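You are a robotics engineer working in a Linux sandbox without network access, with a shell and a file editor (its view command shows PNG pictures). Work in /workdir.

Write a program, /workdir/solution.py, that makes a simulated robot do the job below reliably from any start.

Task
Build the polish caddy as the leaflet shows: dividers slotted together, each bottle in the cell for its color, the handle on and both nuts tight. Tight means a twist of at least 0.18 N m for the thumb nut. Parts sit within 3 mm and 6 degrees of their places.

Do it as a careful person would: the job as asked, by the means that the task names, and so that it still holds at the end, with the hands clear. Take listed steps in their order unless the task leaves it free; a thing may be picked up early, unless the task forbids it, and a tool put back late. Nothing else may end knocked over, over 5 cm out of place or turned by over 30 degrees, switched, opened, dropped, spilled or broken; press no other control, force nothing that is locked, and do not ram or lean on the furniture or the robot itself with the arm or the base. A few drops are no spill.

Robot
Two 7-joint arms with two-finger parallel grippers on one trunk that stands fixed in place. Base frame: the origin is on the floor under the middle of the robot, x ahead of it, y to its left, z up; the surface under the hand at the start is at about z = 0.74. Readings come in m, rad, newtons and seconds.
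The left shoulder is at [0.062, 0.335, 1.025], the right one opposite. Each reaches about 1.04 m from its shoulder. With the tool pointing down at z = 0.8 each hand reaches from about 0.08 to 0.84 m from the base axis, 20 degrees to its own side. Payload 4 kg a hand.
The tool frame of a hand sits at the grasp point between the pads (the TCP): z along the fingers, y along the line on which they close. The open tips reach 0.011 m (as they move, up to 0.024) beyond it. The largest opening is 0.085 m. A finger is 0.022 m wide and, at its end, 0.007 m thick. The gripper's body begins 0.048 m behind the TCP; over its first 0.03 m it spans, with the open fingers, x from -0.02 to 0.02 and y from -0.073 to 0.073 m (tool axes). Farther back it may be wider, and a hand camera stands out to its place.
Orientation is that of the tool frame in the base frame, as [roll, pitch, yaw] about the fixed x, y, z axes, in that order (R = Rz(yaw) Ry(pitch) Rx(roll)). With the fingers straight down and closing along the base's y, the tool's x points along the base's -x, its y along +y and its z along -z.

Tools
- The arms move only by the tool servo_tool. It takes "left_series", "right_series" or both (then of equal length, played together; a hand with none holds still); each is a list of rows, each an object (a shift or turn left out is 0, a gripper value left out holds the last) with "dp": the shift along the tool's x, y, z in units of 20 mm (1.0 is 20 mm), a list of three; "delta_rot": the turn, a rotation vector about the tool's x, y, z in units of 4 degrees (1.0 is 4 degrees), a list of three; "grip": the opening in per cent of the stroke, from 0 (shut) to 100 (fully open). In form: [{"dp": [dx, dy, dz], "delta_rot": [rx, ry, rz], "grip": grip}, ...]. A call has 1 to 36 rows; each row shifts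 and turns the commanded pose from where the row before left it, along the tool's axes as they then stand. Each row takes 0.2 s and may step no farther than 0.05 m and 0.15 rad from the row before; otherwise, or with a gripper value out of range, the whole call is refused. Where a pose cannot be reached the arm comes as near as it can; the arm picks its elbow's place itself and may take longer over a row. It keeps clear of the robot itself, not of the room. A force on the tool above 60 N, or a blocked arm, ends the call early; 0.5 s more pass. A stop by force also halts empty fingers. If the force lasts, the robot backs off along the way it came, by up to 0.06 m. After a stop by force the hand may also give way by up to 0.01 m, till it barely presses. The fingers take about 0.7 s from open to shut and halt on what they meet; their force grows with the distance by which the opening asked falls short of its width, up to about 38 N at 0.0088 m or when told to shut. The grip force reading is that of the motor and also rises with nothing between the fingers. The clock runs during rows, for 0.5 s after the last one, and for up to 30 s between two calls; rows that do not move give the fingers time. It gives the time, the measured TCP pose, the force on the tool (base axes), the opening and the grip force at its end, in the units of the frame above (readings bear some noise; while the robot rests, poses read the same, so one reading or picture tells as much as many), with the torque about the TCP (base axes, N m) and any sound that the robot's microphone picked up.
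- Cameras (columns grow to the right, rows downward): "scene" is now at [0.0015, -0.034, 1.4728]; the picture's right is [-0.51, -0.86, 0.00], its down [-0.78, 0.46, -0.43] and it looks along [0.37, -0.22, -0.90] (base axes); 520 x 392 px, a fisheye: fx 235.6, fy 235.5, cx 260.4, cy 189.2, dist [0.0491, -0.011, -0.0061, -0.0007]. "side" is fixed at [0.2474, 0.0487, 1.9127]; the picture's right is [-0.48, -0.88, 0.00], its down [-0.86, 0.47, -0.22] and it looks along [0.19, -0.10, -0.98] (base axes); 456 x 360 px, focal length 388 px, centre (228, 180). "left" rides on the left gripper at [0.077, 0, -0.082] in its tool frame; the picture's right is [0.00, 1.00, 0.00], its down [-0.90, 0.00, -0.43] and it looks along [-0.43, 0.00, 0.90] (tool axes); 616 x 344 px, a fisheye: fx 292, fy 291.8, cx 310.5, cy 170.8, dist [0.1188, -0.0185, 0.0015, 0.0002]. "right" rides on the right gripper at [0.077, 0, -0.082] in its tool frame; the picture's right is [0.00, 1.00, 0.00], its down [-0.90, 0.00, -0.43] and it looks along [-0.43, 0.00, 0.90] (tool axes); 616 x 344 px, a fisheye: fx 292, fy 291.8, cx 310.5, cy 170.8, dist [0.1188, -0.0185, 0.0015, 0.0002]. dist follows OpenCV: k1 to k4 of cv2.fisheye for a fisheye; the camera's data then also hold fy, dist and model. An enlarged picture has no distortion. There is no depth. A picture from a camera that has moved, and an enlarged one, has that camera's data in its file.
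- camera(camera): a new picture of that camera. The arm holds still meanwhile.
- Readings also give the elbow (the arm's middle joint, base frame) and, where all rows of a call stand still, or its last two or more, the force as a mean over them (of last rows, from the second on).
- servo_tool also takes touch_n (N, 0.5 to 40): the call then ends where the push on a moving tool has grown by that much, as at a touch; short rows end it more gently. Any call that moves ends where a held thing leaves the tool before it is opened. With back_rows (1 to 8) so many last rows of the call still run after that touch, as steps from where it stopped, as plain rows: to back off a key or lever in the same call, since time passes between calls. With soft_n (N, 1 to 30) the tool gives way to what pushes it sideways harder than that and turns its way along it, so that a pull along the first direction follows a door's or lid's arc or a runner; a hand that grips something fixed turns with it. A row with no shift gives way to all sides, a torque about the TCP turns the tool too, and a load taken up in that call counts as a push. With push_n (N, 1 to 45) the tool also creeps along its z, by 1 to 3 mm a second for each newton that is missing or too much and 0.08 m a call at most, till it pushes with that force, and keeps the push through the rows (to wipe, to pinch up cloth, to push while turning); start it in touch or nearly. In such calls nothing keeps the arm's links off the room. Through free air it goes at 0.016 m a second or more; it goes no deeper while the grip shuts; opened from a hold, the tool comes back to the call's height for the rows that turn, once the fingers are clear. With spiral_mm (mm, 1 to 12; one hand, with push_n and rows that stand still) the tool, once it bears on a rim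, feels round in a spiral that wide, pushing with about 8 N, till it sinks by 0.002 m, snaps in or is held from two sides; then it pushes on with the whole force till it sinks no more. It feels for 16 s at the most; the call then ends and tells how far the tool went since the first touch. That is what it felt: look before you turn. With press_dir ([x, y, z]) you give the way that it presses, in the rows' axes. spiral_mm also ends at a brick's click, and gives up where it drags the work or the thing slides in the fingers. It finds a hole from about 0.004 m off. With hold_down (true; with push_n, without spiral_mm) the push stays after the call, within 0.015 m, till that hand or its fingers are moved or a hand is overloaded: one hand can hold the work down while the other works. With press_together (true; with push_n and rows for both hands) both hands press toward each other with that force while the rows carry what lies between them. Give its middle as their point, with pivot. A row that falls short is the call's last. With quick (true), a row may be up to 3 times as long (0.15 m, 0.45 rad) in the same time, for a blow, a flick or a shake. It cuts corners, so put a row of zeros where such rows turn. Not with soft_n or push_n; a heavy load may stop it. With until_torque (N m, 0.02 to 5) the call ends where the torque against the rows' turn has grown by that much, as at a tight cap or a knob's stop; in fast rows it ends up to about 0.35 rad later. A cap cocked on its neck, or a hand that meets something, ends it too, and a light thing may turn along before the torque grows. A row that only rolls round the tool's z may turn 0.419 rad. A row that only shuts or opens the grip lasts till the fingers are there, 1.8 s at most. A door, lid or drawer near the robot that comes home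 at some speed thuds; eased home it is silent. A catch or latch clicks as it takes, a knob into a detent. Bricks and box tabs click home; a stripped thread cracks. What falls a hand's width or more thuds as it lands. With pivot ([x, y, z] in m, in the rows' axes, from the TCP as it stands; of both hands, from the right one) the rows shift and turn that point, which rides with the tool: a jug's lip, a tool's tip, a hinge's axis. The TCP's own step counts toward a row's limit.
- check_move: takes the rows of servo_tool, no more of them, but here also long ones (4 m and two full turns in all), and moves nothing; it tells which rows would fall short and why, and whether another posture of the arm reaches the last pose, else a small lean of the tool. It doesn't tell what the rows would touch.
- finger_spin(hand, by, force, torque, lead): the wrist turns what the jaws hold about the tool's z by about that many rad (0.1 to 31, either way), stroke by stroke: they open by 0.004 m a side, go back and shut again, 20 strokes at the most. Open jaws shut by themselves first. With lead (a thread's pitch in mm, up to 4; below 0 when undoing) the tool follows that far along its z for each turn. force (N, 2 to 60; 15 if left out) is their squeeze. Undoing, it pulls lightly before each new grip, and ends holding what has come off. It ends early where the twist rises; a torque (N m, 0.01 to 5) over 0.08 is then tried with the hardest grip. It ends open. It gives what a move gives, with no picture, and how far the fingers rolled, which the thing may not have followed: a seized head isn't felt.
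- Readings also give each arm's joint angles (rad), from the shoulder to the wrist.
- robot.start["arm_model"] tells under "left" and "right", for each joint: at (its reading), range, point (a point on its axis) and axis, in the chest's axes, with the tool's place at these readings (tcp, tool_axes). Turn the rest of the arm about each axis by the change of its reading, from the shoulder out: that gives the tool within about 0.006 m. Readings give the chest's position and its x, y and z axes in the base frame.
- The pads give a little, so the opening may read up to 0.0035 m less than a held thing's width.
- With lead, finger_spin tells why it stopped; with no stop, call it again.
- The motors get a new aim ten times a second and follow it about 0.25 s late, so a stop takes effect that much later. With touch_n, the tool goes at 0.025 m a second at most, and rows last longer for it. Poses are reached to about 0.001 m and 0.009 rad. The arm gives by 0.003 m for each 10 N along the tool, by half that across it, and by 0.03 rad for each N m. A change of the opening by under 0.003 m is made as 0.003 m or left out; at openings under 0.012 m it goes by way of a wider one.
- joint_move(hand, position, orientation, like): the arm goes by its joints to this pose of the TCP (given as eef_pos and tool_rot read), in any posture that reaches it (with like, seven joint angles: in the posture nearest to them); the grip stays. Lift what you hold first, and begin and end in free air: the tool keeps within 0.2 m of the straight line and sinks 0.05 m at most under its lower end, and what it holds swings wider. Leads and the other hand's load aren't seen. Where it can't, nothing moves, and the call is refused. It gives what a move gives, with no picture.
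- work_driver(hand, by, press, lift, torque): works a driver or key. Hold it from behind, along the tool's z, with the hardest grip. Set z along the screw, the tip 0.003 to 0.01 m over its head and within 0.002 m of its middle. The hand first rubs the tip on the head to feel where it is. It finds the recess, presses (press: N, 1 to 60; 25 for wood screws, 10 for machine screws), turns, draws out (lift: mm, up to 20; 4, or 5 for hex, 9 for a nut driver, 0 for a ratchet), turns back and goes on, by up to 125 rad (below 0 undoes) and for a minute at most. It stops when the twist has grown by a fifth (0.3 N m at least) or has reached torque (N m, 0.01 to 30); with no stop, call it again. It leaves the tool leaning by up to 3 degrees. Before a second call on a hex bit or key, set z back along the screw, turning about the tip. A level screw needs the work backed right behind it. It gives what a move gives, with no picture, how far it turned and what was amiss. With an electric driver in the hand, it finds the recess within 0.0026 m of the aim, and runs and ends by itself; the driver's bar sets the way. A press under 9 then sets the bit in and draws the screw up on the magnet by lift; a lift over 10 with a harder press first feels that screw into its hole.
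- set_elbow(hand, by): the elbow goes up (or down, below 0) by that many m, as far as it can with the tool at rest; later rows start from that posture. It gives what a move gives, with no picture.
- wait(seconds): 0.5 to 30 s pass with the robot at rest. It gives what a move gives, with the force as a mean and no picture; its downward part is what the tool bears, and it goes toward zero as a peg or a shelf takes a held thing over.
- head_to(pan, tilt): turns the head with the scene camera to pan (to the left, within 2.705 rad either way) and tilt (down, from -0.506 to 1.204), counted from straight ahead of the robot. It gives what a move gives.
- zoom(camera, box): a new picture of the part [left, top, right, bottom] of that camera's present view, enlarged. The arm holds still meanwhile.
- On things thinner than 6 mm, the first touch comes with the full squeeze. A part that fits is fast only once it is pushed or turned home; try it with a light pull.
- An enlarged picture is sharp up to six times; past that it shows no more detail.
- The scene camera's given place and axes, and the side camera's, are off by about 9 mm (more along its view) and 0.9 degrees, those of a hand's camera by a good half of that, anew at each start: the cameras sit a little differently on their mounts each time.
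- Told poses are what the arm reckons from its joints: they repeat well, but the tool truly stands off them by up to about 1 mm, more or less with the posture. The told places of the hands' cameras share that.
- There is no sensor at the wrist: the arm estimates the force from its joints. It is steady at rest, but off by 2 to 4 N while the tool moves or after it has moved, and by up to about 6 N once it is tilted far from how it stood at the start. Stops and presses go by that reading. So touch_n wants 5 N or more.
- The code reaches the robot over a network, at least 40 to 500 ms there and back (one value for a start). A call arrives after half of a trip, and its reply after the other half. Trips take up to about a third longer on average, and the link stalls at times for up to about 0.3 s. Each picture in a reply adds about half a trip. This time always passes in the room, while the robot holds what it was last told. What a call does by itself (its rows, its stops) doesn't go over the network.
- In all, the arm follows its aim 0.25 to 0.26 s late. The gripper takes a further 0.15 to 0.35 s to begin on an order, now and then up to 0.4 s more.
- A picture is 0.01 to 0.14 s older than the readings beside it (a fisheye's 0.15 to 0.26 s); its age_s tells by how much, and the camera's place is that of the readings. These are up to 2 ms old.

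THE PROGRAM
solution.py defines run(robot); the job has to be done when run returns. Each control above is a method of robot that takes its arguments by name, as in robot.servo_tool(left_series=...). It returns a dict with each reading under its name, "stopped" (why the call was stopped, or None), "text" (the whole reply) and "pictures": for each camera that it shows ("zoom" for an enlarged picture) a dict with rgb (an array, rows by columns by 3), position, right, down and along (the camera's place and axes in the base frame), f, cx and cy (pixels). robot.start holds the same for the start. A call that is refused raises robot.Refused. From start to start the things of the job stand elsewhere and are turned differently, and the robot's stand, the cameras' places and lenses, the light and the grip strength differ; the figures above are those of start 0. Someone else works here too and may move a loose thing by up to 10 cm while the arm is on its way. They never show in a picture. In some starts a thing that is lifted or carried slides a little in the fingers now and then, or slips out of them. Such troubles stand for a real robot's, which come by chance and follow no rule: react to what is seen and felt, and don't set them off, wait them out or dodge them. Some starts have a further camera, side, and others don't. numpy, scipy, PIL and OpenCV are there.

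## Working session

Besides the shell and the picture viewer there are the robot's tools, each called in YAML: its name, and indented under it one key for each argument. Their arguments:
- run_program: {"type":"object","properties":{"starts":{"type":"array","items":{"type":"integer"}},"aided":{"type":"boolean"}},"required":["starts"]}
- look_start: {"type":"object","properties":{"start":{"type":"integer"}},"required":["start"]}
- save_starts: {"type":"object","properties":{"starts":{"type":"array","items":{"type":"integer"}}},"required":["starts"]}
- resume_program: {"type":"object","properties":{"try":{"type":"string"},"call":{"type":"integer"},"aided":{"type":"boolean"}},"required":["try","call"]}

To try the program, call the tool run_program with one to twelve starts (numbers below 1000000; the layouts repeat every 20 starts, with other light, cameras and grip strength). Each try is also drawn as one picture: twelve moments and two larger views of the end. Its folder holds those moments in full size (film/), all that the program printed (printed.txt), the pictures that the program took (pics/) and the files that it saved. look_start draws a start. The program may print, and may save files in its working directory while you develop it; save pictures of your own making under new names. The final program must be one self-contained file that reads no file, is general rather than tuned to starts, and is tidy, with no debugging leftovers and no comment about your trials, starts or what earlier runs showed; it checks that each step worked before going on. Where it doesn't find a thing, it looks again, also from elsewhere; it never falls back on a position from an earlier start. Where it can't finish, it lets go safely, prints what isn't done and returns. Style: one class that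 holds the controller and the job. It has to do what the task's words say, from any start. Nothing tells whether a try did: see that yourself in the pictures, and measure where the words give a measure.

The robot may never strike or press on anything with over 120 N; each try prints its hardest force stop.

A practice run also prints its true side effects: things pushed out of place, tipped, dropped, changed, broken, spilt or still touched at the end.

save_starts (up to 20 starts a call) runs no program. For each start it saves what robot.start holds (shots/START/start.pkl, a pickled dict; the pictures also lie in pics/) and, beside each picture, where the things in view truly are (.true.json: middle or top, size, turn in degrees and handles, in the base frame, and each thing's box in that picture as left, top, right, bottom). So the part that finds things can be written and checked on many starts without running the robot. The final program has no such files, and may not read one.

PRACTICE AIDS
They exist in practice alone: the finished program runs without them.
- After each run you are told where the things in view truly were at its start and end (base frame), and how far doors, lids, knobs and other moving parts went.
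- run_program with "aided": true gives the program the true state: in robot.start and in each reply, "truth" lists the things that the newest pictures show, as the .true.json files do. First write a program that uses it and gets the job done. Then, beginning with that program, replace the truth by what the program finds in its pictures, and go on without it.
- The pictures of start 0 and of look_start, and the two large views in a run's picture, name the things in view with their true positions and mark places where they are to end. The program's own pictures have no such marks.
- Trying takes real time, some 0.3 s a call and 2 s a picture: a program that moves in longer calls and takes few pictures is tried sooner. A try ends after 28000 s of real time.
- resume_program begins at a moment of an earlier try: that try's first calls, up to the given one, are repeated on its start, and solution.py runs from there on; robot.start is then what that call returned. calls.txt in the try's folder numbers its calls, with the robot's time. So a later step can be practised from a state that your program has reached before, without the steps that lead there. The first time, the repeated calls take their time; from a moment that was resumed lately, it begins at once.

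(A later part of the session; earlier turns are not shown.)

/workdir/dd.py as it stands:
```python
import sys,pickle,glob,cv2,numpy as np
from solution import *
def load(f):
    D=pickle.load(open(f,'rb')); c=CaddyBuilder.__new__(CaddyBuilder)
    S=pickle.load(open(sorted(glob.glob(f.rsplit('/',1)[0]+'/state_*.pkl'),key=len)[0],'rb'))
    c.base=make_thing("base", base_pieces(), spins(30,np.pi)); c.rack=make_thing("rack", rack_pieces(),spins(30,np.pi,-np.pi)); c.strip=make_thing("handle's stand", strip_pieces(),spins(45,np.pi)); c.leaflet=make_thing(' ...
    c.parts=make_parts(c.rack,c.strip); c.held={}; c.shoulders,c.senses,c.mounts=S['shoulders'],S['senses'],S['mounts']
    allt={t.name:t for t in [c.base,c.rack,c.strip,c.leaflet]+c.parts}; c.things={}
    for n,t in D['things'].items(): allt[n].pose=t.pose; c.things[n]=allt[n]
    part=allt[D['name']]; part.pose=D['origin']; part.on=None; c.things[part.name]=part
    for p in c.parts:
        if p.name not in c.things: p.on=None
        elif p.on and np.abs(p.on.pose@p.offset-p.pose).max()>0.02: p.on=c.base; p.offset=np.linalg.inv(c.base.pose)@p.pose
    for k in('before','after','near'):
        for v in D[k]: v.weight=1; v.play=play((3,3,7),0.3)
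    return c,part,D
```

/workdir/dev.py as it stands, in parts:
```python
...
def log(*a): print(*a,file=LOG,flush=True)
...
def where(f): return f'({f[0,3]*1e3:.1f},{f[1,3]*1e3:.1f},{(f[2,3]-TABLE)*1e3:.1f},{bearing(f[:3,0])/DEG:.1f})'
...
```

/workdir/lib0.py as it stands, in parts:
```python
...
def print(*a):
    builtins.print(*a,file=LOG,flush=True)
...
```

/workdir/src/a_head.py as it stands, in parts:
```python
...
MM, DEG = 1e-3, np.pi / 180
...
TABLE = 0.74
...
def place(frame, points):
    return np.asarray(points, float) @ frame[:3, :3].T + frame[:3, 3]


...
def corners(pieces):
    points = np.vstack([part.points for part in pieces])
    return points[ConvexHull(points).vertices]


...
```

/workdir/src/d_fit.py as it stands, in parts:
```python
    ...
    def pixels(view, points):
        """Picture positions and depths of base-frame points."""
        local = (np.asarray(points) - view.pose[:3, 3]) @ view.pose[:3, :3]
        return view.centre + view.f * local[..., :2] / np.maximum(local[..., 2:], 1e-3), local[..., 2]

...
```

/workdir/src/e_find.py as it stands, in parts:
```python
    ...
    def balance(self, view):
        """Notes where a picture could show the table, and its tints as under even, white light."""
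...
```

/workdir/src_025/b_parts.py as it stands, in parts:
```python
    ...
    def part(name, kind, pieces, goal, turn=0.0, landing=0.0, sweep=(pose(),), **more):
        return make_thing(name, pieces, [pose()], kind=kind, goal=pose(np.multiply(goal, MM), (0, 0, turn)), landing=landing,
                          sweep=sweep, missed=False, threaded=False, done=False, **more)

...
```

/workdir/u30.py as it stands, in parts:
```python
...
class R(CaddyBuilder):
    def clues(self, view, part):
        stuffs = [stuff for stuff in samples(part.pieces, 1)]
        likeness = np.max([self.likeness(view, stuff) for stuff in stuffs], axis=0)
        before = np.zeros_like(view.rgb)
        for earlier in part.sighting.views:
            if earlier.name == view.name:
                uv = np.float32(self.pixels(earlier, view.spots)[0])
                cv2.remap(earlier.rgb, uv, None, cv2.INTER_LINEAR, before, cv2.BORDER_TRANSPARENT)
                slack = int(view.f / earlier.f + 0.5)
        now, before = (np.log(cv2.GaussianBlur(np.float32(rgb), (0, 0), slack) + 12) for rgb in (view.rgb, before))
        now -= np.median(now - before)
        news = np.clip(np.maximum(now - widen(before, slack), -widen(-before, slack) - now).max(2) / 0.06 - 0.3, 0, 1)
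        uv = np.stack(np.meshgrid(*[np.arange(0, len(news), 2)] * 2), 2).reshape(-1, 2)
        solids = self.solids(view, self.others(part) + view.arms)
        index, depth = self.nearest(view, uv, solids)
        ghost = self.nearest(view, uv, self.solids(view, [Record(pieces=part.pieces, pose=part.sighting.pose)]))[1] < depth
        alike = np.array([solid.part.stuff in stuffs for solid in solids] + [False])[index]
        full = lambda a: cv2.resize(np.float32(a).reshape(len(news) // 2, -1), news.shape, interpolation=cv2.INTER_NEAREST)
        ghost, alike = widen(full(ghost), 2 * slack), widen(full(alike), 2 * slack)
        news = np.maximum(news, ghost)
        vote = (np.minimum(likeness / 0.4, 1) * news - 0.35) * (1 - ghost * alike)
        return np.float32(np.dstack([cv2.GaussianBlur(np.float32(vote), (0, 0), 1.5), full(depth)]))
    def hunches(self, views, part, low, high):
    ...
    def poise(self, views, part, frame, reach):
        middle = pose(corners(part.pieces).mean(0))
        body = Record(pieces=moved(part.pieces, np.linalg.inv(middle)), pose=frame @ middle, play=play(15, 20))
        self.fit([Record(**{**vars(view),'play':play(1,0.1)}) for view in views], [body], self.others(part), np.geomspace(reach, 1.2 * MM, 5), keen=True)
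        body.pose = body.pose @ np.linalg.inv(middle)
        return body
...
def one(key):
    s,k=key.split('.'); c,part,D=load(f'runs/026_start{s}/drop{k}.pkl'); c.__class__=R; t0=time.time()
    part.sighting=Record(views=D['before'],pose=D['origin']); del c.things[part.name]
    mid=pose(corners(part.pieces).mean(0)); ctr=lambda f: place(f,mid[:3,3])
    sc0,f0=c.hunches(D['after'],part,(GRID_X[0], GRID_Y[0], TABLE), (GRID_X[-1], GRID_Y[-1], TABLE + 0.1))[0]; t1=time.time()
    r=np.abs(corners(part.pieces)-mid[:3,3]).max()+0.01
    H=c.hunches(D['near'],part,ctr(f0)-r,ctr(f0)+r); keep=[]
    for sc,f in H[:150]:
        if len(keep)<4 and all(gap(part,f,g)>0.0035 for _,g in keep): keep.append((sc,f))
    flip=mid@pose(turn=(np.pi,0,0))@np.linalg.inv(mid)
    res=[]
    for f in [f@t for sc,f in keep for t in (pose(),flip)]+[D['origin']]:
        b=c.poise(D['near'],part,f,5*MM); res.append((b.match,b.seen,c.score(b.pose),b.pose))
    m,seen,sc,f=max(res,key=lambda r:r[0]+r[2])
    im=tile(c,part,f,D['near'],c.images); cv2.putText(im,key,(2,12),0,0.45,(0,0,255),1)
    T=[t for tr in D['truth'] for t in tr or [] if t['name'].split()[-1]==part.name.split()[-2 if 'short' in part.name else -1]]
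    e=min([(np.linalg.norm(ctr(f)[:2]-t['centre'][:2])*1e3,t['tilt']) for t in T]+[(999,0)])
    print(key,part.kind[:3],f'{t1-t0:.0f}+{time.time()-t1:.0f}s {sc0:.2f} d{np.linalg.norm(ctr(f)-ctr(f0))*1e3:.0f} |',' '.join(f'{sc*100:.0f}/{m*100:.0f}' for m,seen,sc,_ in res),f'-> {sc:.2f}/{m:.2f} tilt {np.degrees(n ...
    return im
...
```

View /tmp/a.png

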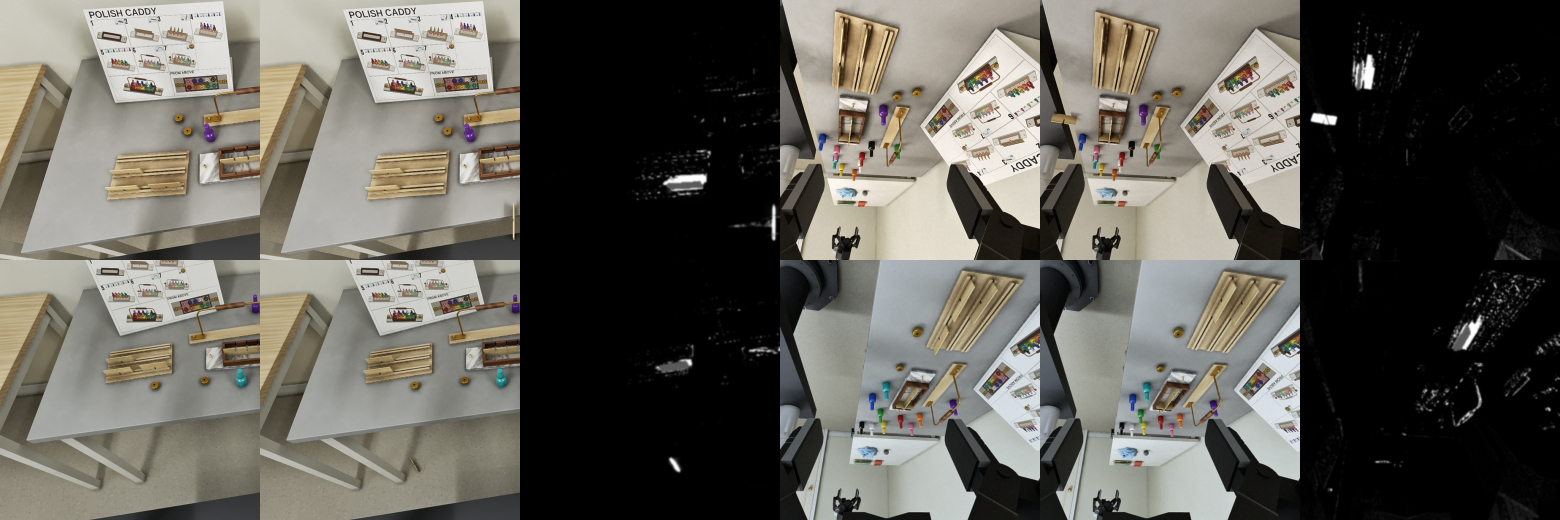

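```bash
cd /workdir; python3 - <<'E'
s=open('u30.py').read()
s=s.replace("""        news = np.maximum(news, ghost)
        vote = (np.minimum(likeness / 0.4, 1) * news - 0.35) * (1 - ghost * alike)
""","""        likeness = np.minimum(likeness / 0.4, 1)
        vote = likeness * np.where(alike, 0.25 + np.where(ghost, 0.1, 0.45 * news), np.maximum(news, ghost)) - 0.35
""")
s=s.replace("f'-> {sc:.2f}/{m:.2f} tilt","f'-> {sc:.2f}/{m:.2f}/{seen:.0f} low {(place(f,corners(part.pieces))[:,2].min()-TABLE)*1e3:.1f} tilt")
open('u30.py','w').write(s)
E
OMP_NUM_THREADS=1 python3 u30.py 0.3 0.4 1.2 1.3 2.3 4.3 5.2 5.3 6.3 6.4 7.3 7.4 8.2 8.3 10.3 10.4 11.3 14.3 2>&1 | tail -30
```

```text
0.3 nut 4+3s 0.29 d1 | 50/95 32/81 49/94 -> 0.50/0.95/136 low 1.3 tilt 1 
0.4 nut 4+3s 0.26 d2 | 54/90 43/74 53/93 -> 0.53/0.93/138 low 1.5 tilt 1 
1.2 nut 4+3s 0.24 d2 | 49/92 31/79 47/91 -> 0.49/0.92/136 low 0.4 tilt 1 
1.3 nut 4+3s 0.17 d1 | 47/93 27/81 42/92 -> 0.47/0.93/130 low 0.1 tilt 2 
2.3 nut 4+3s 0.31 d2 | 54/82 34/68 -39/0 -> 0.54/0.82/126 low 0.3 tilt 4 
4.3 nut 4+3s 0.25 d3 | 45/84 36/72 -39/0 -> 0.45/0.84/115 low 0.1 tilt 179 
5.2 nut 4+3s 0.22 d2 | 41/85 35/62 -36/0 -> 0.41/0.85/132 low 0.5 tilt 87 
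5.3 nut 4+3s 0.10 d4 | 10/73 17/74 -25/0 -> 0.17/0.74/49 low -7.0 tilt 143 
6.3 nut 4+3s 0.24 d2 | 52/96 34/85 51/95 -> 0.52/0.96/125 low -0.4 tilt 2 
6.4 nut 4+3s 0.30 d2 | 56/87 44/71 -31/0 -> 0.56/0.87/106 low -0.5 tilt 180 
7.3 nut 4+3s 0.15 d4 | 29/62 26/58 -29/1 -> 0.29/0.62/108 low -5.5 tilt 29 
7.4 nut 4+3s 0.13 d2 | 35/53 22/52 29/90 -> 0.29/0.90/132 low 0.3 tilt 0 
8.2 nut 4+3s 0.29 d2 | 55/88 45/69 -39/0 -> 0.55/0.88/97 low -0.3 tilt 179 
8.3 nut 4+3s 0.25 d2 | 53/91 37/79 51/93 -> 0.53/0.91/135 low 0.0 tilt 1 
10.4 nut 4+3s 0.25 d3 | 45/72 33/65 -40/0 -> 0.45/0.72/131 low -0.3 tilt 178 
10.3 nut 4+3s 0.27 d2 | 53/75 45/64 -34/3 -> 0.53/0.75/142 low 0.2 tilt 178 
14.3 nut 4+3s 0.29 d3 | 51/93 36/86 51/92 -> 0.51/0.93/117 low 0.2 tilt 2 
11.3 nut 4+3s 0.25 d2 | 40/65 45/63 -35/0 -> 0.45/0.63/90 low -3.6 tilt 157 
```

View /tmp/a.png

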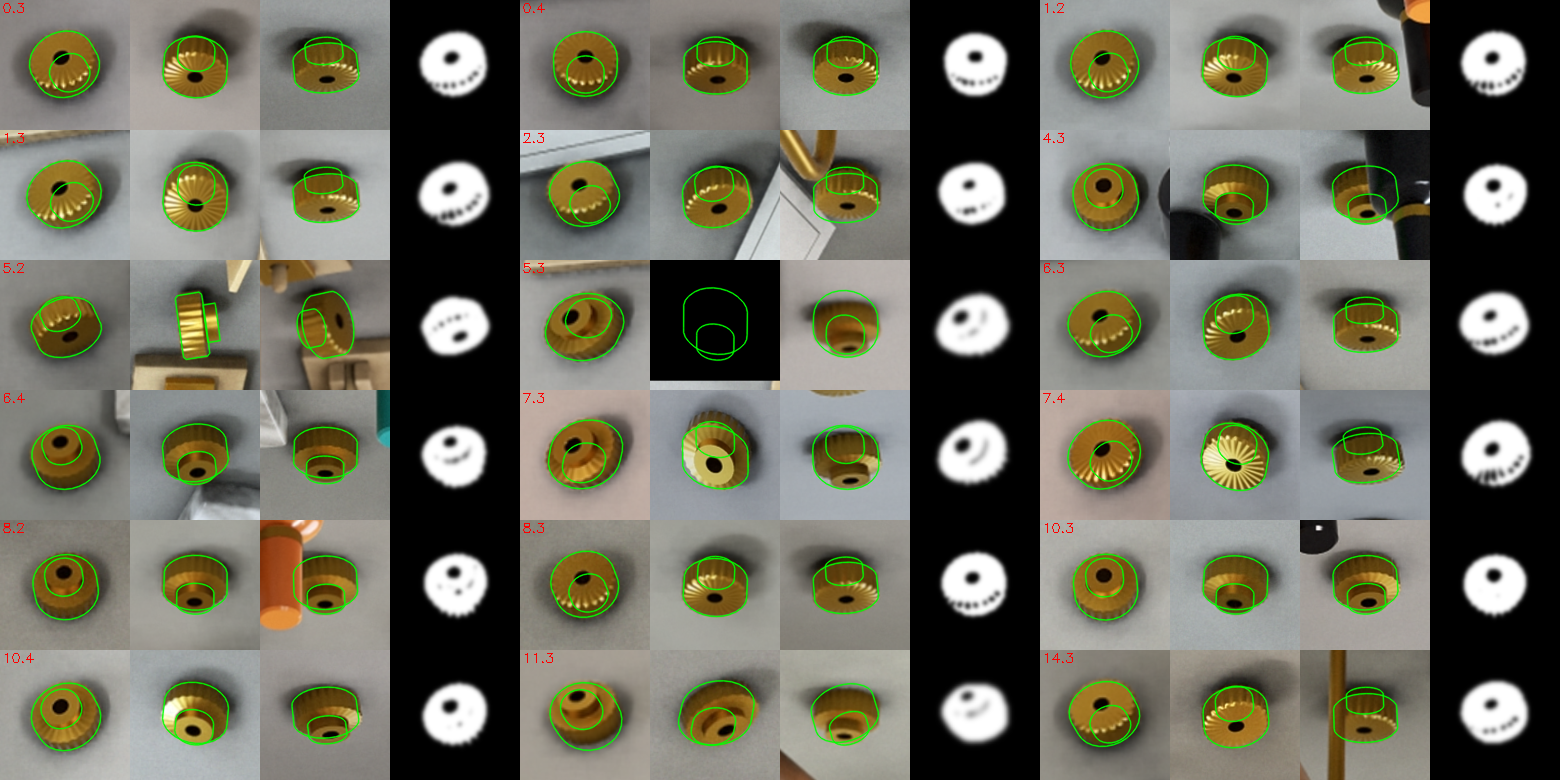

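```bash
cd /workdir; OMP_NUM_THREADS=1 python3 u30.py 0.5 0.6 1.4 1.5 2.5 2.6 4.5 4.6 5.4 5.5 6.6 7.6 8.4 8.5 10.5 10.6 11.5 14.6 0.7 1.6 2.7 4.7 5.6 6.7 2>&1 | tail -30 | sed -E 's/\|.*->/->/'
```

```text
0.6 bot 4+3s 0.14 d17 -> 0.21/0.65/245 low 14.6 tilt 0 err 1 true 0
0.5 bot 4+4s 0.41 d1 -> 0.50/0.89/284 low 1.1 tilt 90 err 7 true 90
1.4 bot 4+4s 0.36 d1 -> 0.53/0.88/294 low -0.1 tilt 0 err 1 true 0
1.5 bot 4+4s 0.16 d2 -> 0.34/0.63/336 low 24.7 tilt 52 err 6 true 52
2.5 bot 4+3s 0.32 d1 -> 0.45/0.80/281 low 0.8 tilt 0 err 1 true 0
2.6 bot 4+4s 0.35 d2 -> 0.43/0.79/325 low 31.2 tilt 84 err 7 true 83
4.5 bot 4+3s 0.47 d1 -> 0.57/0.96/278 low 0.9 tilt 0 err 1 true 0
4.6 bot 4+4s 0.34 d2 -> 0.48/0.73/313 low 32.2 tilt 88 err 7 true 88
5.4 bot 4+3s 0.19 d14 -> 0.14/0.71/313 low 0.7 tilt 0 err 1 true 0
5.5 bot 4+3s 0.28 d3 -> 0.39/0.73/347 low 26.4 tilt 84 err 7 true 84
6.6 bot 4+4s 0.47 d1 -> 0.59/0.62/310 low 31.8 tilt 88 err 8 true 87
7.6 bot 4+3s 0.14 d11 -> 0.26/0.65/174 low 14.7 tilt 90 err 7 true 90
8.4 bot 4+3s 0.36 d2 -> 0.51/0.83/232 low -0.7 tilt 1 err 2 true 0
8.5 bot 4+3s 0.17 d24 -> 0.13/0.42/70 low -4.0 tilt 32 err 23 true 90
10.5 bot 4+3s 0.37 d1 -> 0.53/0.80/321 low -0.2 tilt 0 err 1 true 0
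10.6 bot 4+4s 0.23 d5 -> 0.35/0.73/221 low 13.5 tilt 62 err 6 true 63
11.5 bot 4+4s 0.30 d1 -> 0.44/0.67/326 low -0.3 tilt 89 err 6 true 90
14.6 bot 4+4s 0.33 d2 -> 0.50/0.76/320 low 38.6 tilt 0 err 1 true 0
0.7 han 4+4s -0.02 d12 -> 0.44/0.94/1003 low 8.8 tilt 0 
1.6 han 4+5s 0.09 d46 -> 0.06/0.12/935 low 15.8 tilt 138 
2.7 han 5+5s 0.14 d27 -> 0.49/0.90/957 low 9.5 tilt 0 
4.7 han 5+5s 0.10 d39 -> 0.16/0.67/1105 low 1.0 tilt 97 
5.6 han 5+5s 0.09 d34 -> 0.07/0.29/1014 low 5.4 tilt 90 
6.7 han 5+5s 0.06 d9 -> 0.44/0.92/1003 low 8.7 tilt 0 
```

View /tmp/a.png

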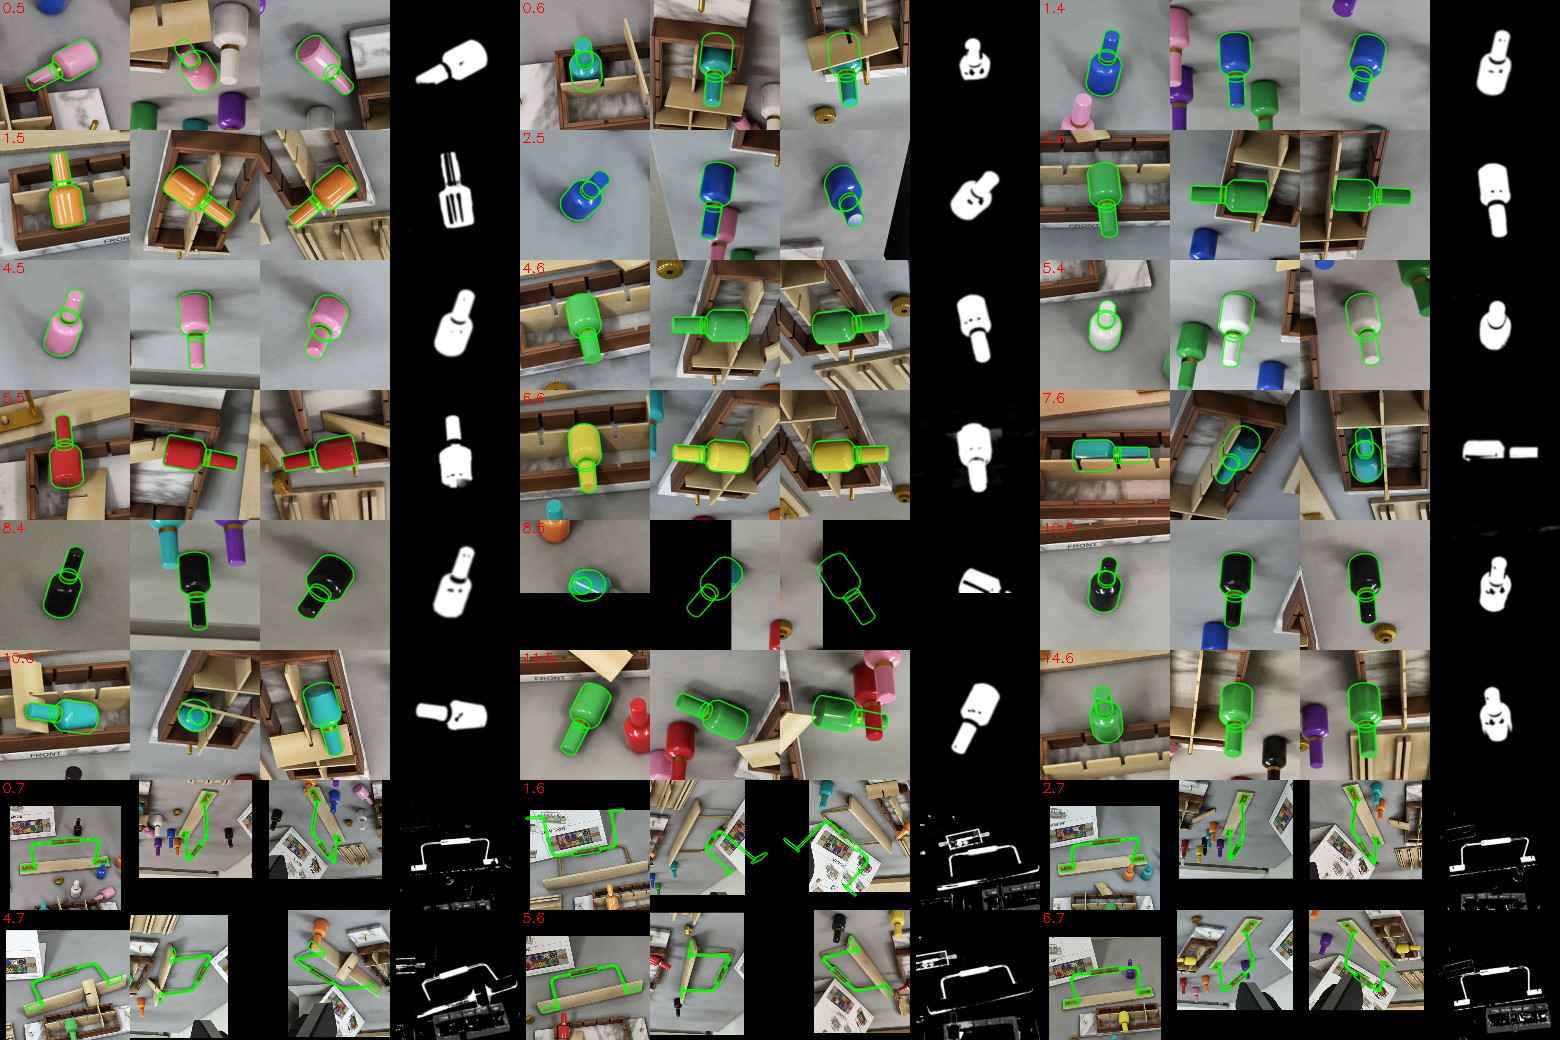

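```bash
cd /workdir; cp -r src src_026; python3 - <<'E'
from u30 import *
for key in ('0.0','5.1','7.0','8.3'):
    s,k=key.split('.'); c,part,D=load(f'runs/026_start{s}/drop{k}.pkl'); c.__class__=R; out=[]
    for view in D['near']+D['after']:
        c.balance(view); before=np.zeros_like(view.rgb)
        for earlier in D['before']:
            if earlier.name==view.name: cv2.remap(earlier.rgb, np.float32(c.pixels(earlier, view.spots)[0]), None, cv2.INTER_LINEAR, before, cv2.BORDER_TRANSPARENT)
        out.append(np.median(np.log(view.rgb+12.)-np.log(before+12.),axis=(0,1)))
    print(key,np.round(np.mean(out,1),3),np.round(np.ptp(out,axis=1).max(),3))
    b=c.poise(D['near'],part,D['origin'],5*MM); print('  origin',round(b.match,2),round(b.seen))
E
```

```text
0.0 [-0.01 -0.01 -0.06  0.    0.    0.    0.05 -0.09] 0.004
  origin 0.28 36
5.1 [-0.01 -0.1  -0.07  0.    0.    0.    0.01 -0.04] 0.005
  origin 0.86 42
7.0 [-0.   -0.01  0.    0.    0.    0.    0.01  0.06] 0.005
  origin 0.95 48
8.3 [ 0.   -0.01 -0.03  0.    0.    0.   -0.04  0.05] 0.002
  origin 0.93 135
```

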